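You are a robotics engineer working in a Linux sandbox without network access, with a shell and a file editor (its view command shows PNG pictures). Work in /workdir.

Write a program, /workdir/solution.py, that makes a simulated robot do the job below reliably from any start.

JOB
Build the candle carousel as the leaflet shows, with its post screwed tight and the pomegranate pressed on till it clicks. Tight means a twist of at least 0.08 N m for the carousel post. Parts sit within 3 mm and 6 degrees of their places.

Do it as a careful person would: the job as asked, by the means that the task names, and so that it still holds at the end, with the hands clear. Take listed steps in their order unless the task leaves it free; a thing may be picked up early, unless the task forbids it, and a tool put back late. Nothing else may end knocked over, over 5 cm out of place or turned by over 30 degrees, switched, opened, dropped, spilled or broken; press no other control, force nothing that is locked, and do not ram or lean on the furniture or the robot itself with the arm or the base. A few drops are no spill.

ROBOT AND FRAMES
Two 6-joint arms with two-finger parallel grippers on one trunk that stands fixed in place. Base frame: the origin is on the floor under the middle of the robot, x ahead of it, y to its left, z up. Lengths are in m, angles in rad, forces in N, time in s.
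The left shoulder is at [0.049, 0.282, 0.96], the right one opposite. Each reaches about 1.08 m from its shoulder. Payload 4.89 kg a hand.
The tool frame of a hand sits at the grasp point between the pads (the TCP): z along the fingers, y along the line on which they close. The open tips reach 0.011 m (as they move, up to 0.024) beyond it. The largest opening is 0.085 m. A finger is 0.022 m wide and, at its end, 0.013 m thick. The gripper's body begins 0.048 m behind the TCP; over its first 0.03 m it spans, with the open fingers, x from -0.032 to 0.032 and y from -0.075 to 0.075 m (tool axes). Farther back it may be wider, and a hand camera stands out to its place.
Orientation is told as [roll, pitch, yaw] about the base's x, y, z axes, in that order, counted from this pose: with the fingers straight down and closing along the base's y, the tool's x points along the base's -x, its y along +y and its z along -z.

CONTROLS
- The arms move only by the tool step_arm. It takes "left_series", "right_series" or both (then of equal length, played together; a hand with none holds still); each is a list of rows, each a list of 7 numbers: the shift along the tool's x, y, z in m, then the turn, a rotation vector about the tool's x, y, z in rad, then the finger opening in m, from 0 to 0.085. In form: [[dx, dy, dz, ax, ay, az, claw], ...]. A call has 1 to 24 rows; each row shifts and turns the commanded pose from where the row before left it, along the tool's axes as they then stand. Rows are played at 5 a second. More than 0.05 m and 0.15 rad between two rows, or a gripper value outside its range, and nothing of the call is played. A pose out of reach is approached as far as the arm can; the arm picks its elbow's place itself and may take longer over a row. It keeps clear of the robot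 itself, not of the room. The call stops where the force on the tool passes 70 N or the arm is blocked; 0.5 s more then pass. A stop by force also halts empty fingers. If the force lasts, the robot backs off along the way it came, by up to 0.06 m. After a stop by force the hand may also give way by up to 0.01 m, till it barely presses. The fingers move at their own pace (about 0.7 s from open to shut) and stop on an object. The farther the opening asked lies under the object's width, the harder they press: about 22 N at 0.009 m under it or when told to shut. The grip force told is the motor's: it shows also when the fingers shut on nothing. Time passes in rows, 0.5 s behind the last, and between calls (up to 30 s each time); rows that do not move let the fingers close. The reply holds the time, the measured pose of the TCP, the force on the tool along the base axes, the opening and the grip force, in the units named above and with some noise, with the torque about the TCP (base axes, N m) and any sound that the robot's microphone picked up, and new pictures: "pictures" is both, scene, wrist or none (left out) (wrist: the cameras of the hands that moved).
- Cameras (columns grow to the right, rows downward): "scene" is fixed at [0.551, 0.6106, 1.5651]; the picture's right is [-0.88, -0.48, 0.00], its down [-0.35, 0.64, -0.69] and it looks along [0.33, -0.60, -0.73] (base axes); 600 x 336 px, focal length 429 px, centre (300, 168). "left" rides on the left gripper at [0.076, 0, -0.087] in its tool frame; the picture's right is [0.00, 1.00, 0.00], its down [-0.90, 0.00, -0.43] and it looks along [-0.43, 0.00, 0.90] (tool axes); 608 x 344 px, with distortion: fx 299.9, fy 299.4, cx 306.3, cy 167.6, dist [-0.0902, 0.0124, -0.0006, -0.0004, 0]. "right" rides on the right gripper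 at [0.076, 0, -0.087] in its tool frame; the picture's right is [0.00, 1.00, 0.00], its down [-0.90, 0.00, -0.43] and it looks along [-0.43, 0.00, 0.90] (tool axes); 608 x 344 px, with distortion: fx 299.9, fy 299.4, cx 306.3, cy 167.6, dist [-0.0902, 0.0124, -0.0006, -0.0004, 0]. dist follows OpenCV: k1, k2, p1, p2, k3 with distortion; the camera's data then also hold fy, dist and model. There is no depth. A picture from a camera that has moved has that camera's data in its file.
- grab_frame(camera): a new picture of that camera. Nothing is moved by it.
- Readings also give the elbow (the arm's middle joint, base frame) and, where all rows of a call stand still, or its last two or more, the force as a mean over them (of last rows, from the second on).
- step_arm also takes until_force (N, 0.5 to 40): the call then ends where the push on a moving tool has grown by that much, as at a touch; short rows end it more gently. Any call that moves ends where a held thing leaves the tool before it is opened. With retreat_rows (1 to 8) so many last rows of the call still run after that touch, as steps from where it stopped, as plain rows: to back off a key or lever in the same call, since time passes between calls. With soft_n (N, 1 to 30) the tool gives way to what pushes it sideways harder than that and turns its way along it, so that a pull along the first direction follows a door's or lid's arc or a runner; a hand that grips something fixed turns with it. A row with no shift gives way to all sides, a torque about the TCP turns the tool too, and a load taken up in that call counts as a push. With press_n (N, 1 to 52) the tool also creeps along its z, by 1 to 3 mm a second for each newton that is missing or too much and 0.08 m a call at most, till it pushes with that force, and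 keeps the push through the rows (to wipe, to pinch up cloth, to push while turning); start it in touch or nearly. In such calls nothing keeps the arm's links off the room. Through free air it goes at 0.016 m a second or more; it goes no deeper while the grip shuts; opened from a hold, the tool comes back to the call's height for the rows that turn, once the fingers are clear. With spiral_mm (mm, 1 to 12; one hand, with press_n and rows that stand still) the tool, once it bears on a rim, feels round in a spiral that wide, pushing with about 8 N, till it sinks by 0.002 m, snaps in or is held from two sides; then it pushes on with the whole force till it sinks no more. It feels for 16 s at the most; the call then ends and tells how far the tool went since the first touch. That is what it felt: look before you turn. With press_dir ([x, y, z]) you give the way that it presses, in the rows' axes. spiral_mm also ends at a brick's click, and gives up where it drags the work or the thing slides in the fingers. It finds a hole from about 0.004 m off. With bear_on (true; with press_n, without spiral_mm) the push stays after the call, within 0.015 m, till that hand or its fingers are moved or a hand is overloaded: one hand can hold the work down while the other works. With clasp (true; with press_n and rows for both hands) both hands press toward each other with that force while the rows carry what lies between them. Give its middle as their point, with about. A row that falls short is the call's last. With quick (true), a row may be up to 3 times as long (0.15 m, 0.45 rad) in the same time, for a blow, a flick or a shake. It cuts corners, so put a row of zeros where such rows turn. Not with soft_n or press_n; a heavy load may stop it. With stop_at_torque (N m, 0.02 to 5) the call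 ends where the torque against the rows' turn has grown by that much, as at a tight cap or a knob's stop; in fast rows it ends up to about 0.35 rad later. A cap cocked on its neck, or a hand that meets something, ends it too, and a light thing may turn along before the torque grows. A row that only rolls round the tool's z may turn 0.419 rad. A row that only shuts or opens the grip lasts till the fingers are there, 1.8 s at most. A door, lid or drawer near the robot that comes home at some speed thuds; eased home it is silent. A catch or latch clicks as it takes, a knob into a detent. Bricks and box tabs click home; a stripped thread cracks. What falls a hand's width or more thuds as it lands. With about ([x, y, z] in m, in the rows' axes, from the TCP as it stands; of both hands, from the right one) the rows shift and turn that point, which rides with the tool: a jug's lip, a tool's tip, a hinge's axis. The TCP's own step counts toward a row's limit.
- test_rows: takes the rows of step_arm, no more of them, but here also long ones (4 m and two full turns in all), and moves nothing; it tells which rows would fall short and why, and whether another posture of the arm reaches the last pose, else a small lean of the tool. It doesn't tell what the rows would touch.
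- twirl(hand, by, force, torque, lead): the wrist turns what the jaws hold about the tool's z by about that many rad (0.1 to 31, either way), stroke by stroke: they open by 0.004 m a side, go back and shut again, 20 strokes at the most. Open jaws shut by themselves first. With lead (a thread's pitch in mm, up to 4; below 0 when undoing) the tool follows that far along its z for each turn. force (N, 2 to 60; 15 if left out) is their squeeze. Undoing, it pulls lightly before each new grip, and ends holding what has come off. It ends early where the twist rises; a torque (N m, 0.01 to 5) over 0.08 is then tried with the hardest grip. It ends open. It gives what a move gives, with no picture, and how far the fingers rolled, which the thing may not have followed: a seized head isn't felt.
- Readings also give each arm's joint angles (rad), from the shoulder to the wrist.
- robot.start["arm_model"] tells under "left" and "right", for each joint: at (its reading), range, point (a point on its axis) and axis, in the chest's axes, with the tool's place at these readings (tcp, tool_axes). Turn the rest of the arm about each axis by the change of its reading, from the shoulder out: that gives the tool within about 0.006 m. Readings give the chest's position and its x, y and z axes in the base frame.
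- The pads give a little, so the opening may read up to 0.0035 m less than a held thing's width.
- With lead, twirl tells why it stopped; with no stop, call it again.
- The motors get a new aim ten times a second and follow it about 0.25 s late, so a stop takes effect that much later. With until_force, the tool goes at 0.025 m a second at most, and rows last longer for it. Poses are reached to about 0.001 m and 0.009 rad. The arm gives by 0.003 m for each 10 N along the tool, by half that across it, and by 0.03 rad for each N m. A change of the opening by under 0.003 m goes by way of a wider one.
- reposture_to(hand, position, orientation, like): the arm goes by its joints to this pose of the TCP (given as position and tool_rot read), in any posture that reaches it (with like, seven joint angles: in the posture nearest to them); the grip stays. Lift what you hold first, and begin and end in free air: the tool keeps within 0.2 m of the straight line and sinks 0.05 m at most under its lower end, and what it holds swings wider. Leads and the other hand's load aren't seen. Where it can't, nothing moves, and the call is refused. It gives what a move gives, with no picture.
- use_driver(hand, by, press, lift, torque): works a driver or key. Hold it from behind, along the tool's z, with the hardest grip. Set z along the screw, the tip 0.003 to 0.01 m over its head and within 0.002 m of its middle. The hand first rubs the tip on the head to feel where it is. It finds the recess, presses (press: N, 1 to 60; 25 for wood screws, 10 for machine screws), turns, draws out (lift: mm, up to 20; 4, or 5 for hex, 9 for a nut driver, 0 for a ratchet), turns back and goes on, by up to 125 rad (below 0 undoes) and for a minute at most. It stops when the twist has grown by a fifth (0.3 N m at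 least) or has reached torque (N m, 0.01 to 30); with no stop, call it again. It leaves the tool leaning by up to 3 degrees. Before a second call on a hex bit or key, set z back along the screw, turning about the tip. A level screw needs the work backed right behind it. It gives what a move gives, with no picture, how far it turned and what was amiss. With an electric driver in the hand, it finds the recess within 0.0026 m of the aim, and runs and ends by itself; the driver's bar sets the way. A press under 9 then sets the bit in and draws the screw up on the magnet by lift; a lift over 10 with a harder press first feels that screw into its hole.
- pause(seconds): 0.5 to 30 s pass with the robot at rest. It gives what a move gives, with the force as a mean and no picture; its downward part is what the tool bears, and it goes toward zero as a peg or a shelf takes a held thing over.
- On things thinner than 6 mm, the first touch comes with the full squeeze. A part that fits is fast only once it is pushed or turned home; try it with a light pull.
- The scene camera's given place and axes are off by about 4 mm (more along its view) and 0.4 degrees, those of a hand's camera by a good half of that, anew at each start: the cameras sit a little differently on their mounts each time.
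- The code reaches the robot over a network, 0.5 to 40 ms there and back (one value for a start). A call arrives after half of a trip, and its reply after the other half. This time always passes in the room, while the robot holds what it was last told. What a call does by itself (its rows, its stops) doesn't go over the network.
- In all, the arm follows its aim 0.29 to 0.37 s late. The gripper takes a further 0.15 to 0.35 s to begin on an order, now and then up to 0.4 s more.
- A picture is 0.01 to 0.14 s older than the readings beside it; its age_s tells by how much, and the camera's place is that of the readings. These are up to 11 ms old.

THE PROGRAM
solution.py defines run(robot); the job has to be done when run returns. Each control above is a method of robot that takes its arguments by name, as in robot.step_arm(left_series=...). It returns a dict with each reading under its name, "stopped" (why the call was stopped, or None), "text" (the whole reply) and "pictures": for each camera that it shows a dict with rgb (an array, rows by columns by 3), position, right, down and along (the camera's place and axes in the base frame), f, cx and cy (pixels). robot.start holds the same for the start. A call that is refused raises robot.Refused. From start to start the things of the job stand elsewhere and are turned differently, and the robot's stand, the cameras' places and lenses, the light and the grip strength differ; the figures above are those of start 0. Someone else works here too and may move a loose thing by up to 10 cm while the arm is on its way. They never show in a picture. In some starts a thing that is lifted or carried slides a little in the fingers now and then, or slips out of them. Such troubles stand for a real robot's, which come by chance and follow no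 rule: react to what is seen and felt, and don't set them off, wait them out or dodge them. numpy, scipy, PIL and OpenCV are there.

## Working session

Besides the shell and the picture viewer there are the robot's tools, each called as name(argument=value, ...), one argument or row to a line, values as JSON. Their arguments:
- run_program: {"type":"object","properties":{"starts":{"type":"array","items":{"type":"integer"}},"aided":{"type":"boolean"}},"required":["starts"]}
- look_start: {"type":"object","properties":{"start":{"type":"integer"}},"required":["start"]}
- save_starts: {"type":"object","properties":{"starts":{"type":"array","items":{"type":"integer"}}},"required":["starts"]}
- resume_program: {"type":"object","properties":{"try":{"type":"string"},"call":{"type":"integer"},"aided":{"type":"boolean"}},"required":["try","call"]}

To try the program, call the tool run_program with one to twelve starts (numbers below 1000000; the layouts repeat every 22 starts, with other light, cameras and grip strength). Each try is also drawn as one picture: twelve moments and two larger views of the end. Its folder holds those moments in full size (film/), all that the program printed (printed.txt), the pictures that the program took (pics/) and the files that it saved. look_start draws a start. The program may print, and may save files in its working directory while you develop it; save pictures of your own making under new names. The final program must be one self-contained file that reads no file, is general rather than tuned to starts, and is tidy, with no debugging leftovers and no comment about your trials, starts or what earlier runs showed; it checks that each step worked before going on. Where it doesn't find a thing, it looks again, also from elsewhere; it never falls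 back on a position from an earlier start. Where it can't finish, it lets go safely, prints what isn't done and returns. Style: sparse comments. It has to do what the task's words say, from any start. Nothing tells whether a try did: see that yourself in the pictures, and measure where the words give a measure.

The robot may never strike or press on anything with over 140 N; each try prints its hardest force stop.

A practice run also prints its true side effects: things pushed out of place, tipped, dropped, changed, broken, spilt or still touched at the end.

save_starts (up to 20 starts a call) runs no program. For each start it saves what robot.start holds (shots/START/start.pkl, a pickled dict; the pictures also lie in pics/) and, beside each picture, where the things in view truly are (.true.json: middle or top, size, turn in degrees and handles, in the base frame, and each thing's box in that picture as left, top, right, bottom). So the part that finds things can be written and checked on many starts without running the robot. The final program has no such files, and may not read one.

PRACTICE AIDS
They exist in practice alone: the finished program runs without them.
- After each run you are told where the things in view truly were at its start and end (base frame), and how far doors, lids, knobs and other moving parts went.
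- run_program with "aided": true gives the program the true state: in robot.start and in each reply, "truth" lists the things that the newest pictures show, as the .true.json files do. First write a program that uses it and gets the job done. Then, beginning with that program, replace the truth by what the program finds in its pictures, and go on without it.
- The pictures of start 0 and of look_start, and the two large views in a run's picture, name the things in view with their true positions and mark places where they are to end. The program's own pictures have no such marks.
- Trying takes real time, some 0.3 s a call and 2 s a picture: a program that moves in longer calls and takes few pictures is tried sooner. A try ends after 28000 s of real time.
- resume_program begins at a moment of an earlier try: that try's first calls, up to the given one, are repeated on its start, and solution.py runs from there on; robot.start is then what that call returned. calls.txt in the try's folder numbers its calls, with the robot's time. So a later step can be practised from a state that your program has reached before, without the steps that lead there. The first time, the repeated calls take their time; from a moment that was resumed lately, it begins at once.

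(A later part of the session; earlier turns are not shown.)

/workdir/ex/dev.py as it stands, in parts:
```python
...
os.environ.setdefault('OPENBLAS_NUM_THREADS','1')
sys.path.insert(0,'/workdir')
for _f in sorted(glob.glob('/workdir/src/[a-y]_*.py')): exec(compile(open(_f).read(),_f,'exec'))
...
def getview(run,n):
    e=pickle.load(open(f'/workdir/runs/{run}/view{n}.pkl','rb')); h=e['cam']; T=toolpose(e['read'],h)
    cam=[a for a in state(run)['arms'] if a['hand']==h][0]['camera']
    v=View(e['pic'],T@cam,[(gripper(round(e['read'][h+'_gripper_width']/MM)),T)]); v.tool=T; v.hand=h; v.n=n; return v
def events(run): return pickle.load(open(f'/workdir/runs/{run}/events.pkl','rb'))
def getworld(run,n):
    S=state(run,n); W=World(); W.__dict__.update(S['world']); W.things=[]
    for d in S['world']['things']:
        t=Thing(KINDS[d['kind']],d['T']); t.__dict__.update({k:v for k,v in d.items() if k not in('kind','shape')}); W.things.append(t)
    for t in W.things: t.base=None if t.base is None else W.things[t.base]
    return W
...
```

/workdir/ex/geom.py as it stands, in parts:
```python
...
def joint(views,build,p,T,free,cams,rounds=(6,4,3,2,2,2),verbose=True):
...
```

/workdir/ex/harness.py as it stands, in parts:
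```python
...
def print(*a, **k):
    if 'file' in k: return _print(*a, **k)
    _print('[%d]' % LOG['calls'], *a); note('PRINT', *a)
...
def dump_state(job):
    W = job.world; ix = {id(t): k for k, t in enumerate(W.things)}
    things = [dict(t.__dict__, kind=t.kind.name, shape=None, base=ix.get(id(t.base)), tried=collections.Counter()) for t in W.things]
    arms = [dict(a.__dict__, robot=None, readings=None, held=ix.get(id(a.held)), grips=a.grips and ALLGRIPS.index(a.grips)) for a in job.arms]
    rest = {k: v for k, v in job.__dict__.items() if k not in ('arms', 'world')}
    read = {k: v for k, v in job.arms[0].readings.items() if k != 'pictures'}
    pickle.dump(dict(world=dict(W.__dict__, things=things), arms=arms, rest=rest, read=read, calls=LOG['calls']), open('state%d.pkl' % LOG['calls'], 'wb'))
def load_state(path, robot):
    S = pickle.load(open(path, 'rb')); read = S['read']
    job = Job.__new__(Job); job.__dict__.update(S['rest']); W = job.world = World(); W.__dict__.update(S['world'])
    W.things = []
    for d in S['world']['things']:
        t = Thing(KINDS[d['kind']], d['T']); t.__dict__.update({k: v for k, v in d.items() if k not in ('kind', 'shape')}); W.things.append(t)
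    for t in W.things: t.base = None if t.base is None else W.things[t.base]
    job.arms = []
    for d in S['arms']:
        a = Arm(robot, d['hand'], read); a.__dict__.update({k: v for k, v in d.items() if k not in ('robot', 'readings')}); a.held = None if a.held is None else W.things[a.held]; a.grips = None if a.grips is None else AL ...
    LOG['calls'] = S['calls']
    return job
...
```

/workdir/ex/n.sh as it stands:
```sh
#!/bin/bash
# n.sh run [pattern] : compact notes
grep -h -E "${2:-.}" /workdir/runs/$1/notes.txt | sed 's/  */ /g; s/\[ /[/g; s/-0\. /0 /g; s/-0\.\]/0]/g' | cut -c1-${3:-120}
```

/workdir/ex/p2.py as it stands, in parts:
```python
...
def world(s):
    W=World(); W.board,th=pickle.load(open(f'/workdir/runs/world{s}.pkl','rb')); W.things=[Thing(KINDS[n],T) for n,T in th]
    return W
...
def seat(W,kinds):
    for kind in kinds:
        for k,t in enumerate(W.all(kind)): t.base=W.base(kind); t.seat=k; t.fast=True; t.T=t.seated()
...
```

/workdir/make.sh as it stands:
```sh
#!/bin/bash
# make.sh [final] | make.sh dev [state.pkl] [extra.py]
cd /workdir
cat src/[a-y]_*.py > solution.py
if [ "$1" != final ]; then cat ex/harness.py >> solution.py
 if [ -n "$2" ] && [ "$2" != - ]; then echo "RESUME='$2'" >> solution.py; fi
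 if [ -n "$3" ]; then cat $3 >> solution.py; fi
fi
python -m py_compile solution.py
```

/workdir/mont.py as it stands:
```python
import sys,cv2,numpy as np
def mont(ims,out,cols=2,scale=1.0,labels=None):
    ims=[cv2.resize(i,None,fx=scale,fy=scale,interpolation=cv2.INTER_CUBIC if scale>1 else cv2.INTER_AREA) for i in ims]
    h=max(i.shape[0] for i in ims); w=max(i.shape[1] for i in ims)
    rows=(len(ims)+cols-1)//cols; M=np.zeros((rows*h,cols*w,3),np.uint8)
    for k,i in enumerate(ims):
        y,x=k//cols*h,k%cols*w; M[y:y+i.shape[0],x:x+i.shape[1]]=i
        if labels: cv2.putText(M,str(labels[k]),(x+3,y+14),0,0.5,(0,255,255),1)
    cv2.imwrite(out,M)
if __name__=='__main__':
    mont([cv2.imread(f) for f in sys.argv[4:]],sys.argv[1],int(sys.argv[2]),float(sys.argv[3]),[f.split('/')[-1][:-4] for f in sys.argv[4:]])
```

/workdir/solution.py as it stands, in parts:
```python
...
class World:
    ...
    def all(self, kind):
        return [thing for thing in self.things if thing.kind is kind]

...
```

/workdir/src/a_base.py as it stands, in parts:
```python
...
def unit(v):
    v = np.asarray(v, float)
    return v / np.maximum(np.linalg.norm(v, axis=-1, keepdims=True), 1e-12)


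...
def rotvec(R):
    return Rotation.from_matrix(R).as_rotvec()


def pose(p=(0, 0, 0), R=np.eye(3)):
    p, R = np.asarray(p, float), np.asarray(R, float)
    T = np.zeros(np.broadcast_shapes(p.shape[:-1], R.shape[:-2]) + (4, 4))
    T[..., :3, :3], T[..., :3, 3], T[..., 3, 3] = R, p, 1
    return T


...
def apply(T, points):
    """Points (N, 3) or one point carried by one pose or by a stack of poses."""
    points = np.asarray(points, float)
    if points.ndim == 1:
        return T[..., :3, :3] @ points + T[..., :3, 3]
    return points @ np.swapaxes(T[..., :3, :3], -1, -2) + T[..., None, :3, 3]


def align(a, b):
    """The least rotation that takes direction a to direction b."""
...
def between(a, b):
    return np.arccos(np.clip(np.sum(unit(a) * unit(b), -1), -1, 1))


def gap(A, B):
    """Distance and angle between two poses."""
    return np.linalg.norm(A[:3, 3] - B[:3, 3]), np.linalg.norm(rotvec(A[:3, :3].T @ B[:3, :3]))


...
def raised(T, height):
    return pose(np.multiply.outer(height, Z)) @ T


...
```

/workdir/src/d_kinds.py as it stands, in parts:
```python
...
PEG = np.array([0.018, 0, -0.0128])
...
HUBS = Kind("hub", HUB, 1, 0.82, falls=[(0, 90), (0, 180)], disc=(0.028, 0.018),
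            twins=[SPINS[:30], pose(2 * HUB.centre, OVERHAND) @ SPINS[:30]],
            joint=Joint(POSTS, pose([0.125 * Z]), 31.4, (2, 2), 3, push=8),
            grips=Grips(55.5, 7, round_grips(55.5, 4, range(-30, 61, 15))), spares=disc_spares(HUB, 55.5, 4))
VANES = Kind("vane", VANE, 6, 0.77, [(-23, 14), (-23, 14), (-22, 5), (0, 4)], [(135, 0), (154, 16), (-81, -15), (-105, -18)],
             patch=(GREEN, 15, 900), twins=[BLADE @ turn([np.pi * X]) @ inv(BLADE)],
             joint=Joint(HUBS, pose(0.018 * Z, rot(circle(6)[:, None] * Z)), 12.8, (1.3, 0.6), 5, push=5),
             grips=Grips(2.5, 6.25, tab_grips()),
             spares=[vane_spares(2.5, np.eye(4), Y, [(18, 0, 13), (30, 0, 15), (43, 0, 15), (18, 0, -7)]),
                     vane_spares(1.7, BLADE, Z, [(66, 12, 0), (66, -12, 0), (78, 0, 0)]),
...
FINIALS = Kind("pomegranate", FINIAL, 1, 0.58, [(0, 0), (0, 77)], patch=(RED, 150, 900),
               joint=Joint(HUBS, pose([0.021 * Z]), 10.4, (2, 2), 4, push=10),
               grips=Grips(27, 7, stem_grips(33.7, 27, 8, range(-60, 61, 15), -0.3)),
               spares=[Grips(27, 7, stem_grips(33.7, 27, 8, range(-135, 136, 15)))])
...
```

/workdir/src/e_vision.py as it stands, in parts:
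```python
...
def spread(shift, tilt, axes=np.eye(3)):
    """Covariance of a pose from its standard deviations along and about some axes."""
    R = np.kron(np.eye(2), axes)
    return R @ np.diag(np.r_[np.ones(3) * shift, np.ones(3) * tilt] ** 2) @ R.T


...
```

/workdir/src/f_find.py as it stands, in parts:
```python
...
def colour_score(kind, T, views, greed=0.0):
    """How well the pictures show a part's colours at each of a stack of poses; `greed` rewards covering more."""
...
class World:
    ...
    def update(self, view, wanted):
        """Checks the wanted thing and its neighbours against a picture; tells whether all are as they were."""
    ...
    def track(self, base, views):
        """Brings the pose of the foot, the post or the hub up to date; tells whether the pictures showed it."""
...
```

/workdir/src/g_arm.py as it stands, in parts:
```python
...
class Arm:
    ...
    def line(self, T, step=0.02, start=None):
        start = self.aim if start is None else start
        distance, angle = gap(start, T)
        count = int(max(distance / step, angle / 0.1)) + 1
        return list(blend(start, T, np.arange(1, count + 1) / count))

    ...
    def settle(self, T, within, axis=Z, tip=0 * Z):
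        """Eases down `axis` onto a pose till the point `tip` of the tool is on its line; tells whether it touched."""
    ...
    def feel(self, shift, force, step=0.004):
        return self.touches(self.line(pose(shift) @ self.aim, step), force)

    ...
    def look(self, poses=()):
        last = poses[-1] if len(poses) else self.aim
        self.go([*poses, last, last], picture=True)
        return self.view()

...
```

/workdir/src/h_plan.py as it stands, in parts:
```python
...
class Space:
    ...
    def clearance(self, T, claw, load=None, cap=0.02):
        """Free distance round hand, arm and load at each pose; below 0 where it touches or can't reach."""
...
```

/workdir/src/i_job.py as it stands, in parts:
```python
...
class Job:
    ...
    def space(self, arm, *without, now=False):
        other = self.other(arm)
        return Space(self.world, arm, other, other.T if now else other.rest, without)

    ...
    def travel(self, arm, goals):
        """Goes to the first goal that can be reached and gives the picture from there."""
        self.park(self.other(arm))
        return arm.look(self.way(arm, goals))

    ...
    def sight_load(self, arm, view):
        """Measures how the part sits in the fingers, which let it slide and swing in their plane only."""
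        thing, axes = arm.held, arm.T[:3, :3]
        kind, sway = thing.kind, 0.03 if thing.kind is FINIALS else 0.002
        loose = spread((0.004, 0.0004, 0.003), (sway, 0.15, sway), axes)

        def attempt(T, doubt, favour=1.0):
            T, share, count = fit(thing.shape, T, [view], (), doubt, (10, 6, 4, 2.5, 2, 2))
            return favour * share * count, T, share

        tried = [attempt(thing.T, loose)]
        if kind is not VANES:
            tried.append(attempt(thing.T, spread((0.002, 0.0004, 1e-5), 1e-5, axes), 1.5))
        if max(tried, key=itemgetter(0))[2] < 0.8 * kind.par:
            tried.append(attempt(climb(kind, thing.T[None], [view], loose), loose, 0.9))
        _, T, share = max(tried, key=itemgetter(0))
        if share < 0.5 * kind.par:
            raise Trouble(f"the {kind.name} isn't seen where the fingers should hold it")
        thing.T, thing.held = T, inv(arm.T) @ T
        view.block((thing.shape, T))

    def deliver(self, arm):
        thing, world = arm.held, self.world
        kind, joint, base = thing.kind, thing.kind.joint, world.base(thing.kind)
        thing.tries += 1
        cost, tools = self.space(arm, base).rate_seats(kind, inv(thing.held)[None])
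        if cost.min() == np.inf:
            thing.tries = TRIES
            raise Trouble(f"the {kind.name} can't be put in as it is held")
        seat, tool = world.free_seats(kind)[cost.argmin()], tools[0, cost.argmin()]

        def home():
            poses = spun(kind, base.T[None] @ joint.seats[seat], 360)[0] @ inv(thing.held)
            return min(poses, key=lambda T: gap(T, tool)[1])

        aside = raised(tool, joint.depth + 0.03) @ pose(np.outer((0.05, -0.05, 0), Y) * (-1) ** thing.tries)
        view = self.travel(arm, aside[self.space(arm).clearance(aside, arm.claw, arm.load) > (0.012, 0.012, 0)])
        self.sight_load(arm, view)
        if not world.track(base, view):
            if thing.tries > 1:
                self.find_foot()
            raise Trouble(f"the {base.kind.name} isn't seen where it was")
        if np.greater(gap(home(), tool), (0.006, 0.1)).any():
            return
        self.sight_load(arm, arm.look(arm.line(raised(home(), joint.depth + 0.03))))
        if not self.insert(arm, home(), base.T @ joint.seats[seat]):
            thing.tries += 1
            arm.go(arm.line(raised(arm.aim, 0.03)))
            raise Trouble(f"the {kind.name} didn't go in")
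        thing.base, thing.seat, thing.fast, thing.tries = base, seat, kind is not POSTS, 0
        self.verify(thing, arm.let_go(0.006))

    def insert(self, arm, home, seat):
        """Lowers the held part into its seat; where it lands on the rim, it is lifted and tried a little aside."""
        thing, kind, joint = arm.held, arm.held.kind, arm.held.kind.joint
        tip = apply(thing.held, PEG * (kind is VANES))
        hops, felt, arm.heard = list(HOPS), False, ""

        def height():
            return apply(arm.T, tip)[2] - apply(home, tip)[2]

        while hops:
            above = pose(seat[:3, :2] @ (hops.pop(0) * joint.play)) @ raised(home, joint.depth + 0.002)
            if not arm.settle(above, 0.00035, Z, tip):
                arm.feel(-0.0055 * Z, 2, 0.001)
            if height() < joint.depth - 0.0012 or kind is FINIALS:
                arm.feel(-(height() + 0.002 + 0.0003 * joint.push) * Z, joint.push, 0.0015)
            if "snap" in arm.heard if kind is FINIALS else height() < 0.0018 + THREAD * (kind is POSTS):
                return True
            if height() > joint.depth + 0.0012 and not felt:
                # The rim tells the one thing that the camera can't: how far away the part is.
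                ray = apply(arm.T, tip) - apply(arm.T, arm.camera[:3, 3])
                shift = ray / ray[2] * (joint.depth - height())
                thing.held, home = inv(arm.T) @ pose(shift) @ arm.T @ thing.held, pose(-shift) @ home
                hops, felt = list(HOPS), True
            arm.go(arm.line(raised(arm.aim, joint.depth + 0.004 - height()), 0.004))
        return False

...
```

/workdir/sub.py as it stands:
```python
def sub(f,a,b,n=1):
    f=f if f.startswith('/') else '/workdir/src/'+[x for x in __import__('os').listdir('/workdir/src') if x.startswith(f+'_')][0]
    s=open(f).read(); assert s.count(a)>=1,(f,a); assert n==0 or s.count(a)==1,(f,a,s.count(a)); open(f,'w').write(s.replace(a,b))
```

```bash
cd /workdir; cat > /tmp/e2.py <<'EOF'
import sys; sys.path.insert(0,'/workdir')
from sub import sub
sub('i','''        aside = raised(tool, joint.depth + 0.03) @ pose(np.outer((0.05, -0.05, 0), Y) * (-1) ** thing.tries)
        view = self.travel(arm, aside[self.space(arm).clearance(aside, arm.claw, arm.load) > (0.012, 0.012, 0)])
        self.sight_load(arm, view)
        if not world.track(base, view):
            if thing.tries > 1:
''','''        views = self.look_past(arm, raised(tool, joint.depth), 0.04 + 0.01 * thing.tries)
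        if not (views and world.track(base, views)):
            if thing.tries > 1:
''')
sub('i','''        self.sight_load(arm, arm.look(arm.line(raised(home(), joint.depth + 0.03))))
''','''        self.sight_load(arm, self.travel(arm, raised(home(), joint.depth + np.array([0.03, 0.05]))))
''')
sub('i','''    def deliver(self, arm):
''','''    def look_past(self, arm, tool, aside):
        """Pictures from both sides of a tool pose, where hand and load don't hide what lies under it."""
        views = []
        for T in sorted(tool @ pose([aside * Y, -aside * Y]), key=lambda T: gap(T, arm.aim)[0]):
            goals = raised(T, np.array([0.03, 0.045, 0.06, 0.09]))
            with contextlib.suppress(NoWay):
                views.append(self.travel(arm, goals[self.space(arm).clearance(goals, arm.claw, arm.load) > 0.012]))
                self.sight_load(arm, views[-1])
        return views

    def deliver(self, arm):
''')
sub('i','''            above = pose(seat[:3, :2] @ (hops.pop(0) * joint.play)) @ raised(home, joint.depth + 0.002)
            if not arm.settle(above, 0.00035, Z, tip):
                arm.feel(-0.0055 * Z, 2, 0.001)
            if height() < joint.depth - 0.0012 or kind is FINIALS:
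                arm.feel(-(height() + 0.002 + 0.0003 * joint.push) * Z, joint.push, 0.0015)
''','''            above = pose(seat[:3, :3] @ np.r_[hops.pop(0) * joint.play, joint.depth + 0.002]) @ home
            if not arm.settle(above, 0.00035, axis, tip):
                arm.feel(-0.0055 * axis, 2, 0.001)
            if height() < joint.depth - 0.0012 or kind is FINIALS:
                arm.feel(-(height() + 0.002 + 0.0003 * joint.push) * axis, joint.push, 0.0015)
''')
sub('i','''        tip = apply(thing.held, PEG * (kind is VANES))
''','''        tip, axis = apply(thing.held, PEG * (kind is VANES)), seat[:3, 2]
''')
sub('i','''        tried = [attempt(thing.T, loose)]
        if kind is not VANES:
            tried.append(attempt(thing.T, spread((0.002, 0.0004, 1e-5), 1e-5, axes), 1.5))
''','''        tried = [attempt(thing.T, loose)]
        if kind is not VANES:
            sunk = spread((0.0005, 0.0004, 0.005), 1e-5, align(axes[:, 2], unit(axes @ (axes[2] * (-1, 0, -1)))) @ axes)
            tried.append(attempt(thing.T, sunk, 1.2))
            score, T, share = attempt(thing.T, spread((0.002, 0.0004, 1e-5), 1e-5, axes), 1.5)
            tried.append((score * np.exp(-(gap(T, thing.T)[0] / 0.0025) ** 2), T, share))
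''')
sub('/workdir/ex/harness.py',"a = Arm(robot, d['hand'], read); a.__dict__.update({k: v for k, v in d.items() if k not in ('robot', 'readings')})","a = Arm(robot, d['hand'], read, W); a.__dict__.update({k: v for k, v in d.items() if k not in ('robot', 'readings', 'world')})")
sub('/workdir/ex/harness.py',"robot=None, readings=None,","robot=None, readings=None, world=None,")
EOF
python /tmp/e2.py; cat > ex/w1.py <<'EOF'
from dev import *
for run in sys.argv[1:]:
    out=[]
    for e in events(run):
        if e[1]=='track' and e[2]=='hub' and e[4][2]>25:
            n=e[0]; W=getworld(run,n); v=getview(run,n); hub=W.all(HUBS)[0]
            if not hub.base: continue
            pre=hub.T
            ok=W.track(hub,[v]); 
            out.append('%d %d old %.0f new %.0f tilt %.1f'%(n,ok,np.degrees(rotvec(pre[:3,:3].T@e[4][0][:3,:3])[2]),np.degrees(rotvec(pre[:3,:3].T@hub.T[:3,:3])[2]),np.degrees(between(hub.T[:3,2],Z))))
    print(run,' | '.join(out))
EOF
cd ex; python w1.py 018_start0 018_start7 018_start21
```

```text
018_start0 144 1 old 0 new 0 tilt 0.7 | 153 1 old 0 new -0 tilt 0.6 | 154 1 old -0 new -0 tilt 0.5 | 162 1 old 0 new 0 tilt 2.2 | 170 1 old 0 new 0 tilt 1.7 | 185 1 old 0 new -0 tilt 0.4 | 197 1 old 0 new -0 tilt 0.6 | 296 0 old 9 new 0 tilt 0.0 | 297 1 old 0 new 0 tilt 1.6 | 307 1 old -0 new 0 tilt 1.7 | 315 1 old 0 new 1 tilt 0.7 | 324 1 old 0 new -1 tilt 0.7 | 341 0 old 151 new 0 tilt 0.0
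018_start7 119 1 old 0 new 0 tilt 0.6 | 131 1 old 0 new 0 tilt 0.5 | 140 1 old 0 new 0 tilt 0.4 | 149 1 old -0 new -0 tilt 0.2 | 158 1 old 0 new 0 tilt 0.4 | 170 1 old 0 new 0 tilt 0.6 | 173 1 old 0 new -0 tilt 0.6 | 190 1 old 0 new -0 tilt 0.4 | 192 1 old 0 new -0 tilt 0.3 | 194 1 old 0 new -0 tilt 0.5 | 206 1 old 0 new 0 tilt 0.4 | 213 1 old 0 new -0 tilt 0.3
018_start21 118 1 old 0 new 180 tilt 0.6 | 126 1 old -0 new -0 tilt 0.6 | 133 1 old 0 new -0 tilt 1.2 | 144 1 old 0 new 0 tilt 1.3 | 152 1 old 0 new -0 tilt 0.3 | 162 1 old -0 new -0 tilt 0.6 | 168 1 old 0 new -0 tilt 0.5
```

```bash
cd /workdir; cat > /tmp/e3.py <<'EOF'
import sys; sys.path.insert(0,'/workdir')
from sub import sub
sub('f','''        score = colour_score(HUBS, T, views, 1) + 0.15 * np.exp(-(away / 0.1) ** 2) + 0.15 * (away < np.pi / 6)
''','''        slots = np.tile(colour_score(HUBS, T, views, 1).reshape(6, -1).mean(0), 6)
        score = slots + 0.15 * np.exp(-(away / 0.1) ** 2) + 0.15 * (away < np.pi / 6)
''')
EOF
python /tmp/e3.py; ./make.sh dev
```

```text
(no output)
```

run_program(
  starts=[0,2,7,9,18,21],
)

```text
start 0: the program ran to its end; ended at 734 s after 251 calls; force stops 0; side effects: none; picture: runs/019_start0/film.png
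truly, at the start (base frame, m): red tealight middle [0.936, 0.156, 0.751], turned 103.0 degrees; red tealight middle [0.881, 0.261, 0.751], turned 13.0 degrees; red tealight middle [0.883, -0.153, 0.751], turned 9.0 degrees; red tealight middle [0.843, -0.327, 0.751], turned 16.0 degrees; slotted wooden hub middle [0.908, 0.068, 0.748], turned 21.0 degrees; melon vane middle [0.708, 0.122, 0.748], turned -76.0 degrees; melon vane middle [0.748, 0.231, 0.748], turned -46.0 degrees; melon vane middle [1.035, 0.288, 0.739], turned 114.0 degrees; melon vane middle [0.967, -0.292, 0.743], turned 172.0 degrees; melon vane middle [0.743, -0.346, 0.748], turned 21.0 degrees; melon vane middle [0.965, -0.212, 0.743], turned 169.0 degrees; carousel post middle [0.945, -0.02, 0.817], turned 0.0 degrees; pomegranate finial middle [0.801, 0.099, 0.765], turned -85.0 degrees
truly, at the end (base frame, m): red tealight middle [0.744, 0.017, 0.769], turned 106.0 degrees; red tealight middle [0.816, 0.017, 0.769], turned -58.0 degrees; red tealight middle [0.743, -0.055, 0.769], turned -8.0 degrees; red tealight middle [0.816, -0.056, 0.769], turned 112.0 degrees; slotted wooden hub middle [0.779, -0.02, 0.891], turned 25.0 degrees; melon vane middle [0.737, 0.01, 0.903], turned 145.0 degrees; melon vane middle [0.774, -0.071, 0.903], turned -95.0 degrees; melon vane middle [0.826, 0.002, 0.903], turned 25.0 degrees; melon vane middle [0.822, -0.049, 0.903], turned -35.0 degrees; melon vane middle [0.783, 0.032, 0.903], turned 86.0 degrees; melon vane middle [0.733, -0.041, 0.903], turned -155.0 degrees; carousel post middle [0.78, -0.02, 0.835], turned -16.0 degrees; pomegranate finial middle [0.78, -0.02, 0.929], turned -19.0 degrees
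[251] The carousel is built.
[251] cpu 108 s, time 734.4

start 2: the program ran to its end; ended at 1212 s after 401 calls; force stops 0; side effects: carousel vane0 on the floor; picture: runs/019_start2/film.png
truly, at the start (base frame, m): red tealight middle [0.881, 0.095, 0.751], turned -161.0 degrees; red tealight middle [0.761, -0.085, 0.751], turned 165.0 degrees; red tealight middle [0.919, -0.161, 0.751], turned 174.0 degrees; red tealight middle [0.807, -0.301, 0.751], turned 175.0 degrees; slotted wooden hub middle [0.774, 0.347, 0.748], turned -52.0 degrees; melon vane middle [0.612, 0.17, 0.741], turned 65.0 degrees; melon vane middle [0.954, 0.353, 0.744], turned -41.0 degrees; melon vane middle [0.732, 0.158, 0.748], turned 11.0 degrees; melon vane middle [0.729, -0.277, 0.748], turned 92.0 degrees; melon vane middle [0.679, -0.184, 0.748], turned -29.0 degrees; melon vane middle [0.894, -0.068, 0.748], turned 163.0 degrees; carousel post middle [0.895, 0.03, 0.817], turned 0.0 degrees; pomegranate finial middle [0.648, -0.076, 0.765], turned 73.0 degrees; marble carousel foot middle [0.73, 0.03, 0.753], turned -90.0 degrees; carousel board middle [0.785, 0.03, 0.746], turned -90.0 degrees
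truly, at the end (base frame, m): red tealight middle [0.693, -0.006, 0.769], turned -140.0 degrees; red tealight middle [0.694, 0.065, 0.769], turned -165.0 degrees; red tealight middle [0.767, -0.006, 0.769], turned -102.0 degrees; red tealight middle [0.767, 0.066, 0.769], turned -99.0 degrees; slotted wooden hub middle [0.73, 0.03, 0.891], turned -71.0 degrees; melon vane middle [0.714, 0.078, 0.903], turned 109.0 degrees; melon vane middle [0.68, 0.04, 0.903], turned 169.0 degrees; melon vane middle [0.764, 0.068, 0.903], turned 49.0 degrees; melon vane middle [0.696, -0.009, 0.903], turned -131.0 degrees; melon vane middle [0.747, -0.019, 0.903], turned -71.0 degrees; carousel post middle [0.73, 0.03, 0.835], turned 15.0 degrees; pomegranate finial middle [0.648, -0.076, 0.765], turned 73.0 degrees
[94] the foot isn't seen where it was
[95] the foot isn't seen where it was
[96] the foot isn't seen where it was
[151] a vane slipped out of the fingers
[152] the left hand didn't get there: stopped in row 1 (left hand): the held thing left the tool; the commanded pose is now the measured one
[244] the left hand didn't get there: it fell short
[301] no vane was found
[323] no vane was found
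[347] no vane was found
[373] no vane was found
[400] no vane was found
[401] Not done: vane, pomegranate.
[401] cpu 208 s, time 1212.1

start 7: the program ran to its end; ended at 1137 s after 479 calls; force stops 0; side effects: none; picture: runs/019_start7/film.png
truly, at the start (base frame, m): red tealight middle [0.903, 0.334, 0.751], turned 79.0 degrees; red tealight middle [0.714, 0.152, 0.751], turned 143.0 degrees; red tealight middle [0.771, -0.093, 0.751], turned 84.0 degrees; red tealight middle [1.007, -0.232, 0.742], turned -99.0 degrees; slotted wooden hub middle [0.863, 0.09, 0.748], turned -155.0 degrees; melon vane middle [0.818, 0.337, 0.748], turned -176.0 degrees; melon vane middle [0.611, 0.255, 0.747], turned 97.0 degrees; melon vane middle [0.866, 0.238, 0.748], turned -132.0 degrees; melon vane middle [0.657, -0.22, 0.743], turned -6.0 degrees; melon vane middle [0.906, -0.071, 0.748], turned -153.0 degrees; melon vane middle [0.81, -0.186, 0.759], turned -90.0 degrees; carousel post middle [0.895, 0.03, 0.817], turned 0.0 degrees; pomegranate finial middle [0.851, -0.307, 0.765], turned -114.0 degrees; marble carousel foot middle [0.73, 0.03, 0.753], turned -90.0 degrees; carousel board middle [0.785, 0.03, 0.746], turned -90.0 degrees
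truly, at the end (base frame, m): red tealight middle [0.693, -0.006, 0.769], turned 68.0 degrees; red tealight middle [0.767, 0.066, 0.769], turned -176.0 degrees; red tealight middle [0.694, 0.067, 0.769], turned 133.0 degrees; red tealight middle [0.765, -0.006, 0.769], turned -27.0 degrees; slotted wooden hub middle [0.73, 0.03, 0.891], turned -138.0 degrees; melon vane middle [0.74, -0.02, 0.903], turned -78.0 degrees; melon vane middle [0.769, 0.064, 0.903], turned 42.0 degrees; melon vane middle [0.681, 0.046, 0.903], turned 162.0 degrees; melon vane middle [0.779, 0.015, 0.903], turned -18.0 degrees; melon vane middle [0.692, -0.004, 0.903], turned -138.0 degrees; melon vane middle [0.721, 0.081, 0.903], turned 102.0 degrees; carousel post middle [0.73, 0.03, 0.835], turned 3.0 degrees; pomegranate finial middle [0.73, 0.03, 0.929], turned 99.0 degrees
[364] the pomegranate didn't go in
[454] the pomegranate didn't go in
[479] The carousel is built.
[479] cpu 135 s, time 1137.2

start 9: the program ran to its end; ended at 1215 s after 514 calls; force stops 0; side effects: none; picture: runs/019_start9/film.png
truly, at the start (base frame, m): red tealight middle [0.824, 0.259, 0.751], turned -14.0 degrees; red tealight middle [0.986, 0.298, 0.742], turned 67.0 degrees; red tealight middle [0.69, -0.206, 0.751], turned -22.0 degrees; red tealight middle [0.852, -0.104, 0.751], turned -124.0 degrees; slotted wooden hub middle [0.913, 0.36, 0.748], turned -174.0 degrees; melon vane middle [0.646, 0.26, 0.745], turned 142.0 degrees; melon vane middle [0.921, 0.2, 0.748], turned 86.0 degrees; melon vane middle [0.801, 0.37, 0.746], turned 27.0 degrees; melon vane middle [0.684, -0.105, 0.748], turned 136.0 degrees; melon vane middle [0.848, -0.32, 0.749], turned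 -175.0 degrees; melon vane middle [0.825, -0.2, 0.754], turned 77.0 degrees; carousel post middle [0.895, 0.03, 0.817], turned 0.0 degrees; pomegranate finial middle [0.769, 0.162, 0.765], turned -138.0 degrees; marble carousel foot middle [0.73, 0.03, 0.753], turned -90.0 degrees; carousel board middle [0.785, 0.03, 0.746], turned -90.0 degrees
truly, at the end (base frame, m): red tealight middle [0.766, 0.066, 0.769], turned -62.0 degrees; red tealight middle [0.694, 0.066, 0.769], turned 78.0 degrees; red tealight middle [0.766, -0.006, 0.769], turned -67.0 degrees; red tealight middle [0.693, -0.006, 0.769], turned -134.0 degrees; slotted wooden hub middle [0.73, 0.031, 0.891], turned 145.0 degrees; melon vane middle [0.735, 0.082, 0.903], turned 84.0 degrees; melon vane middle [0.688, 0.06, 0.903], turned 144.0 degrees; melon vane middle [0.724, -0.021, 0.903], turned -96.0 degrees; melon vane middle [0.683, 0.009, 0.903], turned -155.0 degrees; melon vane middle [0.777, 0.051, 0.903], turned 25.0 degrees; melon vane middle [0.771, 0.0, 0.903], turned -36.0 degrees; carousel post middle [0.73, 0.03, 0.835], turned -3.0 degrees; pomegranate finial middle [0.73, 0.03, 0.929], turned -34.0 degrees
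[175] the tealight didn't go in
[236] the tealight didn't go in
[269] a vane slipped out of the fingers
[270] the left hand didn't get there: stopped in row 1 (left hand): the held thing left the tool; the commanded pose is now the measured one
[318] a vane slipped out of the fingers
[319] the right hand didn't get there: stopped in row 1 (right hand): the held thing left the tool; the commanded pose is now the measured one
[514] The carousel is built.
[514] cpu 173 s, time 1214.6

start 18: the program ran to its end; ended at 794 s after 279 calls; force stops 0; side effects: none; picture: runs/019_start18/film.png
truly, at the start (base frame, m): red tealight middle [0.777, 0.165, 0.751], turned -52.0 degrees; red tealight middle [0.874, -0.045, 0.751], turned 81.0 degrees; red tealight middle [0.698, -0.089, 0.751], turned 72.0 degrees; red tealight middle [0.709, -0.264, 0.751], turned 34.0 degrees; slotted wooden hub middle [0.892, 0.102, 0.748], turned -15.0 degrees; melon vane middle [0.745, 0.343, 0.748], turned -156.0 degrees; melon vane middle [0.652, 0.162, 0.748], turned -100.0 degrees; melon vane middle [0.971, 0.357, 0.741], turned -130.0 degrees; melon vane middle [0.648, -0.177, 0.749], turned -4.0 degrees; melon vane middle [0.991, -0.239, 0.739], turned 123.0 degrees; melon vane middle [0.861, -0.168, 0.748], turned 51.0 degrees; carousel post middle [0.895, 0.03, 0.817], turned 0.0 degrees; pomegranate finial middle [0.83, -0.268, 0.765], turned -48.0 degrees; marble carousel foot middle [0.73, 0.03, 0.753], turned -90.0 degrees; carousel board middle [0.785, 0.03, 0.746], turned -90.0 degrees
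truly, at the end (base frame, m): red tealight middle [0.765, -0.007, 0.769], turned 37.0 degrees; red tealight middle [0.693, 0.066, 0.769], turned 101.0 degrees; red tealight middle [0.765, 0.065, 0.769], turned 113.0 degrees; red tealight middle [0.693, -0.006, 0.769], turned 68.0 degrees; slotted wooden hub middle [0.729, 0.03, 0.891], turned 21.0 degrees; melon vane middle [0.777, 0.048, 0.903], turned 21.0 degrees; melon vane middle [0.689, 0.063, 0.903], turned 141.0 degrees; melon vane middle [0.737, 0.081, 0.903], turned 81.0 degrees; melon vane middle [0.72, -0.021, 0.903], turned -99.0 degrees; melon vane middle [0.769, -0.002, 0.903], turned -39.0 degrees; melon vane middle [0.681, 0.012, 0.903], turned -159.0 degrees; carousel post middle [0.729, 0.03, 0.835], turned -1.0 degrees; pomegranate finial middle [0.729, 0.03, 0.929], turned -32.0 degrees
[279] The carousel is built.
[279] cpu 120 s, time 793.9

start 21: the program ran to its end; ended at 764 s after 269 calls; force stops 0; side effects: none; picture: runs/019_start21/film.png
truly, at the start (base frame, m): red tealight middle [0.562, 0.262, 0.748], turned -12.0 degrees; red tealight middle [0.549, -0.078, 0.751], turned 125.0 degrees; red tealight middle [0.918, -0.101, 0.751], turned 128.0 degrees; red tealight middle [0.858, -0.058, 0.751], turned -152.0 degrees; slotted wooden hub middle [0.695, 0.315, 0.739], turned -131.0 degrees; melon vane middle [0.47, 0.119, 0.748], turned -82.0 degrees; melon vane middle [0.565, 0.065, 0.759], turned 135.0 degrees; melon vane middle [0.611, 0.111, 0.759], turned 135.0 degrees; melon vane middle [0.977, -0.25, 0.748], turned -133.0 degrees; melon vane middle [0.85, -0.309, 0.748], turned -12.0 degrees; melon vane middle [0.916, -0.196, 0.759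], turned -45.0 degrees; carousel post middle [0.824, 0.018, 0.817], turned 45.0 degrees; pomegranate finial middle [0.794, -0.021, 0.765], turned -178.0 degrees; marble carousel foot middle [0.707, -0.099, 0.753], turned -45.0 degrees; carousel board middle [0.746, -0.06, 0.746], turned -45.0 degrees
truly, at the end (base frame, m): red tealight middle [0.758, -0.1, 0.769], turned 98.0 degrees; red tealight middle [0.656, -0.1, 0.769], turned 122.0 degrees; red tealight middle [0.706, -0.151, 0.769], turned 159.0 degrees; red tealight middle [0.707, -0.049, 0.769], turned -178.0 degrees; slotted wooden hub middle [0.706, -0.099, 0.891], turned -158.0 degrees; melon vane middle [0.747, -0.131, 0.903], turned -38.0 degrees; melon vane middle [0.666, -0.068, 0.903], turned 142.0 degrees; melon vane middle [0.754, -0.08, 0.903], turned 22.0 degrees; melon vane middle [0.714, -0.049, 0.903], turned 82.0 degrees; melon vane middle [0.658, -0.118, 0.903], turned -158.0 degrees; melon vane middle [0.699, -0.15, 0.903], turned -98.0 degrees; carousel post middle [0.707, -0.1, 0.835], turned 36.0 degrees; pomegranate finial middle [0.707, -0.1, 0.929], turned -76.0 degrees
[95] the foot isn't seen where it was
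[96] the foot isn't seen where it was
[97] the foot isn't seen where it was
[98] the foot isn't seen where it was
[226] a vane slipped out of the fingers
[269] The carousel is built.
[269] cpu 134 s, time 764.0
```

```bash
cd /workdir; sed -n '140,156p' runs/019_start2/moves.txt | cut -c1-220; ex/n.sh 019_start2 '^\[(8[89]|9[0-9]|10[0-9]|14[0-9]|15[0-3])\]' 130; echo; ex/n.sh 019_start21 '^\[(8[89]|9[0-9]|10[0-9])\]' 130;  ex/n.sh 019_start7 '^\[(2[6-9].|3..|4..)\]' 130 | tail -32
```

```text
140 step_arm left 4 {'until_force': 3} t 481.8 [0.7068, 0.0359, 0.9476] F [0.7, -0.2, 0.3] w 0.0021 
141 step_arm left 6 {'until_force': 2} t 483.6 [0.706, 0.0362, 0.9427] F [0.3, 0.3, -0.6] w 0.0021 
142 step_arm left 9 {'until_force': 5} t 485.9 [0.7054, 0.0363, 0.9342] F [0.2, 0.4, 0.4] w 0.0021 stopped in row 9 (left hand): the force on the tool changed by as much as was asked; the commanded pose now lies on the r
143 step_arm left 2 {} t 487.6 [0.7062, 0.0361, 0.9345] F [-0.2, 0.0, -0.5] w 0.0082 
144 step_arm left 7 {'pictures': 'wrist'} t 489.6 [0.7177, 0.0337, 0.9885] F [0.4, 1.0, -0.2] w 0.0082 
145 step_arm left 21 {'pictures': 'wrist'} t 496.0 [0.5661, 0.177, 0.821] F [-0.3, -1.3, -0.1] w 0.0151 
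146 step_arm left 6 {'until_force': 4} t 498.4 [0.5735, 0.1675, 0.7961] F [-0.7, 0.3, 0.3] w 0.0151 
147 step_arm left 9 {'until_force': 3} t 500.8 [0.5865, 0.1609, 0.7695] F [0.4, 1.0, 0.4] w 0.0151 
148 step_arm left 4 {'until_force': 3} t 502.2 [0.5874, 0.16, 0.7708] F [0.5, 0.1, -0.2] w 0.0151 
149 step_arm left 2 {} t 503.7 [0.5876, 0.1602, 0.7714] F [0.8, -0.2, 2.8] w 0.0027 
150 step_arm left 3 {'until_force': 12} t 504.9 [0.5868, 0.1601, 0.7798] F [-0.9, -0.3, -0.4] w 0.0021 
151 step_arm left 3 {} t 506.1 [0.5872, 0.1601, 0.8094] F [0.2, 1.1, -0.1] w 0.0001 
152 step_arm left 9 {'pictures': 'wrist'} t 507.2 [0.5871, 0.1599, 0.8098] F [0.5, 0.1, 0.6] w 0.0001 stopped in row 1 (left hand): the held thing left the tool; the commanded pose is now the measured one heard: thud, th
153 step_arm left 9 {'pictures': 'wrist'} t 510.0 [0.559, 0.1407, 0.8737] F [-0.3, 0.6, 0.2] w 0.0001 
154 step_arm left 7 {'pictures': 'wrist'} t 512.4 [0.6337, 0.1855, 0.8836] F [0.0, 1.1, 0.0] w 0.0001 
155 step_arm left 5 {'pictures': 'wrist'} t 514.7 [0.581, 0.2185, 0.8968] F [0.3, -0.3, 0.5] w 0.0001 
156 step_arm left 7 {'pictures': 'wrist'} t 517.3 [0.6083, 0.2498, 0.894] F [-1.7, -0.2, 0.1] w 0.0001 
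[94] PRINT the foot isn't seen where it was
[95] track foot True 0.55 n 87 mm [-0.3 0.3 0 ] deg [0 0 0.]
[95] PRINT the foot isn't seen where it was
[96] track foot True 0.54 n 86 mm [0.2 -0.1 0 ] deg [0 0 -0.4]
[96] PRINT the foot isn't seen where it was
[97] load 0.94 0.95 0.93 mm [-0.3 0.1 2.2] deg [0 0. 0]
[97] track foot True 0.59 n 139 mm [1.1 -0.5 0. ] deg [0 0. 0.3]
[98] load 0.95 0.94 0.94 mm [0 -0.1 0. ] deg [0. 0 0.]
[103] insert tealight True calls 5 end mm [0.4 -0.1 0.5] deg [-0.2 -0.2 -0.3]
[105] sits tealight True 0.88 n 86 mm [0.5 -0.6 0.9] deg [-1.2 1.2 -1.1]
[105] take hub [0.774 0.347 0.748] tilt 0 left set 0 grip 2 pitch 0 skew 0.0 lean 0
[107] refit hub True offset 0.0 tilt 0
[142] insert vane True calls 6 end mm [0.2 0.6 0.2] deg [0.1 -0.1 0. ]
[144] track hub True 0.85 n 66 mm [-0.3 0.3 -0.5] deg [0.5 -1.3 3.9]
[144] sits vane True 0.90 n 228 mm [0.9 -2.7 -1.1] deg [-0.9 1.9 -2.9]
[144] take vane [0.612 0.17 0.742] tilt 40 left set 0 grip 37 pitch 0 skew 0.2 lean 29
[145] refit vane True offset 2.5 tilt 42
[151] PRINT a vane slipped out of the fingers
[151] look_around ['vane'] 1
[152] heard: thud, thud, thud
[152] PRINT the left hand didn't get there: stopped in row 1 (left hand): the held thing left the tool; the commanded pose is now 
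[152] look_around ['vane'] 1

[88] refit tealight True offset 4.5 tilt 29
[88] take tealight [0.563 0.262 0.745] tilt 29 left set 0 grip 5 pitch 20 skew 0.0 lean 10
[89] refit tealight True offset 1.5 tilt 29
[95] PRINT the foot isn't seen where it was
[96] track foot True 0.70 n 101 mm [-0.7 -0.4 0 ] deg [0 0 0.8]
[96] PRINT the foot isn't seen where it was
[97] track foot True 0.72 n 105 mm [0.1 -0.3 0 ] deg [0 0 -0.2]
[97] PRINT the foot isn't seen where it was
[98] track foot True 0.69 n 101 mm [0 0.2 0. ] deg [0 0 -0.2]
[98] PRINT the foot isn't seen where it was
[99] load 0.81 0.75 0.71 mm [0.1 0.2 0. ] deg [0. 0. 0]
[99] track foot True 0.70 n 142 mm [0.8 0.4 0. ] deg [0 0 0.2]
[100] load 0.78 0.74 0.74 mm [0.1 -0.2 0. ] deg [0. 0. 0]
[108] insert tealight True calls 8 end mm [-0.8 0.1 3. ] deg [0.2 0 -0.1]
[454] PRINT the pomegranate didn't go in
[454] lay_down pomegranate
[458] refit pomegranate False offset 0.0 tilt 0
[458] look_around ['pomegranate'] 1
[459] found pomegranate [0.694 -0.212 0.751] tilt 77 merit 1.28
[459] take pomegranate [0.694 -0.212 0.751] tilt 77 right set 0 grip 0 pitch -60 skew 0.0 lean 18
[460] refit pomegranate True offset 0.4 tilt 77
[467] load 0.76 0.73 0.73 mm [-0.3 0.3 0. ] deg [0 0. 0.]
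[468] load 0.64 0.65 0.65 mm [0 0. 0] deg [0 0 0.]
[468] track hub True 0.69 n 27 mm [-0.5 0.5 0.4] deg [-0.4 0.6 6.4]
[469] load 0.69 0.68 0.71 mm [0.1 0 0. ] deg [0 0. 0.]
[475] heard: snap
[475] insert pomegranate True calls 6 end mm [0.3 -0.4 -0.1] deg [-0.4 -0.7 -0.1]
[477] track hub False 0.82 n 15 mm [0. 0. 0.] deg [0. 0. 0.]
[477] sits pomegranate True 0.80 n 45 mm [0.1 -0.5 -0.4] deg [1.2 -0.8 -0.1]
[478] track hub False 0.86 n 16 mm [0. 0. 0.] deg [0. 0. 0.]
[478] sits vane True 0.91 n 106 mm [-0.9 -1.7 1.4] deg [4.6 0.3 -2.3]
[478] track hub False 0.86 n 16 mm [0. 0. 0.] deg [0. 0. 0.]
[478] sits vane True 0.85 n 154 mm [0.8 -1. -0.8] deg [-6.7 0.1 -2. ]
[478] track hub False 0.86 n 16 mm [0. 0. 0.] deg [0. 0. 0.]
[478] sits vane True 0.95 n 158 mm [0.9 -3.3 -0.7] deg [1.9 1.3 -1.8]
[478] track hub False 0.86 n 16 mm [0. 0. 0.] deg [0. 0. 0.]
[478] sits vane True 0.92 n 149 mm [0.5 -0.1 0.6] deg [-5.7 0.1 -1.8]
[478] track hub False 0.86 n 16 mm [0. 0. 0.] deg [0. 0. 0.]
[478] sits vane True 0.95 n 163 mm [-0.5 -2.4 0.4] deg [-2.1 0. -2. ]
[478] sits tealight True 0.91 n 26 mm [-0.9 0.9 -0.4] deg [1.3 -1.6 0.2]
[478] track hub False 0.86 n 16 mm [0. 0. 0.] deg [0. 0. 0.]
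[478] sits vane True 0.93 n 95 mm [-0.7 -2.2 0.3] deg [-0.4 0.2 -1.9]
[478] track hub False 0.86 n 16 mm [0. 0. 0.] deg [0. 0. 0.]
[478] sits pomegranate True 0.78 n 33 mm [0.2 -0.3 0.2] deg [-1.1 0.9 0.4]
[479] PRINT The carousel is built.
[479] PRINT cpu 135 s, time 1137.2
```

```bash
cd /workdir; ex/n.sh 019_start7 '^\[(2[6-9].|3..|4[0-5].)\]' 130 | grep -v "sits\|refit" | tail -24; ex/n.sh 019_start9 '^\[(1[0-9].|2[0-6].)\]' 130 | grep -v "sits" | head -40; for s in 0 18 21 9; do ex/n.sh 019_start$s . 110 | grep -A6 "take pome" | grep "track\|insert"; done
```

```text
[262] load 0.87 mm [-0.1 0. 0. ] deg [-0.1 -0.1 0 ]
[268] insert vane True calls 6 end mm [0. 0 -0.2] deg [-0.2 -0.2 0.1]
[270] track hub False 0.77 n 23 mm [0. 0. 0.] deg [0. 0. 0.]
[270] take pomegranate [0.851 -0.307 0.765] tilt 0 right set 0 grip 4 pitch 0 skew 0.0 lean 0
[280] load 0.78 0.46 0.53 mm [-4. 0.2 -3.9] deg [-0.5 -10.8 0.4]
[281] load 0.78 0.79 0.79 mm [0 0. 0] deg [0. 0. 0.]
[281] track hub True 0.89 n 102 mm [0 -0.2 -0.2] deg [-1.1 0.2 3.9]
[282] load 0.69 0.79 0.80 mm [0. 0 0] deg [0. 0 0.]
[282] track hub True 0.83 n 47 mm [0.2 -0.3 -0.1] deg [0.5 -0.8 -4.2]
[283] load 0.78 0.74 0.76 mm [0 0 0] deg [0. 0. 0.]
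[363] insert pomegranate False calls 80 end mm [-3.8 1.4 15.3] deg [0.3 0.1 0.4]
[364] PRINT the pomegranate didn't go in
[365] load 0.59 0.57 0.55 mm [0.7 -2.4 1. ] deg [4. 5.5 0.6]
[365] track hub True 0.83 n 50 mm [0.7 0.1 0. ] deg [0. 0.7 6.9]
[366] load 0.54 0.55 0.57 mm [-0.1 0.1 0 ] deg [0. 0. 0.]
[367] load 0.60 0.58 0.57 mm [0.1 0. 0. ] deg [0. 0. 0.]
[367] track hub True 0.83 n 84 mm [-0.1 0.1 0.2] deg [0.5 -0.9 -4.1]
[368] load 0.61 0.56 0.60 mm [-0.1 0. 0 ] deg [0. 0 0.]
[453] insert pomegranate False calls 85 end mm [-5. -1.3 15. ] deg [0.1 -0.1 -0.3]
[454] PRINT the pomegranate didn't go in
[454] lay_down pomegranate
[458] look_around ['pomegranate'] 1
[459] found pomegranate [0.694 -0.212 0.751] tilt 77 merit 1.28
[459] take pomegranate [0.694 -0.212 0.751] tilt 77 right set 0 grip 0 pitch -60 skew 0.0 lean 18
[100] load 0.95 0.97 0.96 mm [0 0 0.] deg [0 0. 0.]
[174] insert tealight False calls 74 end mm [-1.9 1.7 7.1] deg [0.1 -0.1 0. ]
[175] PRINT the tealight didn't go in
[176] load 0.97 0.98 0.98 mm [0. 0. 0.] deg [0 0 0.]
[177] load 0.98 0.98 0.98 mm [0 0. 0.] deg [0 0. 0.]
[177] track foot True 0.63 n 241 mm [0.1 0. 0. ] deg [0. 0. -0.2]
[178] load 0.97 0.96 0.95 mm [0. 0 0.] deg [0 0 0.]
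[235] insert tealight False calls 57 end mm [-1. 3.1 11.1] deg [0 -0.3 -0.3]
[236] PRINT the tealight didn't go in
[237] load 0.98 0.98 0.98 mm [1.2 0. 4.2] deg [0. 0. 0]
[238] load 0.94 0.95 0.93 mm [0 0. 0] deg [0 0. 0.]
[238] track foot True 0.66 n 263 mm [0.1 0.1 0. ] deg [0. 0. 0.]
[239] load 0.98 0.97 0.97 mm [0 0. 0] deg [0. 0. 0]
[242] insert tealight True calls 3 end mm [0. -1.1 1. ] deg [0.1 -0.3 -0.1]
[244] take hub [0.913 0.36 0.748] tilt 0 left set 0 grip 3 pitch 15 skew 0.0 lean 15
[245] refit hub True offset 0.6 tilt 0
[253] load 0.87 0.85 0.86 mm [0.3 0.1 0 ] deg [0. 0 0]
[254] load 0.85 0.84 0.83 mm [0. 0. 0.] deg [0. 0 0]
[254] track post True 0.63 n 90 mm [-0.4 0.3 0. ] deg [0. 0 0.9]
[255] load 0.83 0.83 0.80 mm [-0.1 0. 0. ] deg [0. 0 0]
[261] insert hub True calls 6 end mm [0.2 0.5 0.3] deg [-0.1 -0.1 0 ]
[263] track hub True 0.87 n 147 mm [0.4 0.4 0. ] deg [-0.2 -0.4 0.6]
[263] take vane [0.683 -0.105 0.748] tilt 26 left set 0 grip 39 pitch 0 skew 0.6 lean 17
[264] refit vane True offset 0.6 tilt 27
[269] PRINT a vane slipped out of the fingers
[269] look_around ['vane'] 1
[243] track hub True 0.88 n 76 mm [0. -0.4 0.3] deg [-0.4 0.2 3.4]
[261] track hub True 0.87 n 81 mm [0.7 0.1 -0.1] deg [0 -0.6 -1.6]
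[257] track hub True 0.86 n 32 mm [0.2 0.6 -0.7] deg [0. -0.3 -0.1]
[264] insert pomegranate True calls 6 end mm [0.2 0.3 0.8] deg [0 0. 0.4]
[506] track hub True 0.85 n 89 mm [-0.2 0. 0.5] deg [-0.3 0.6 4.2]
```

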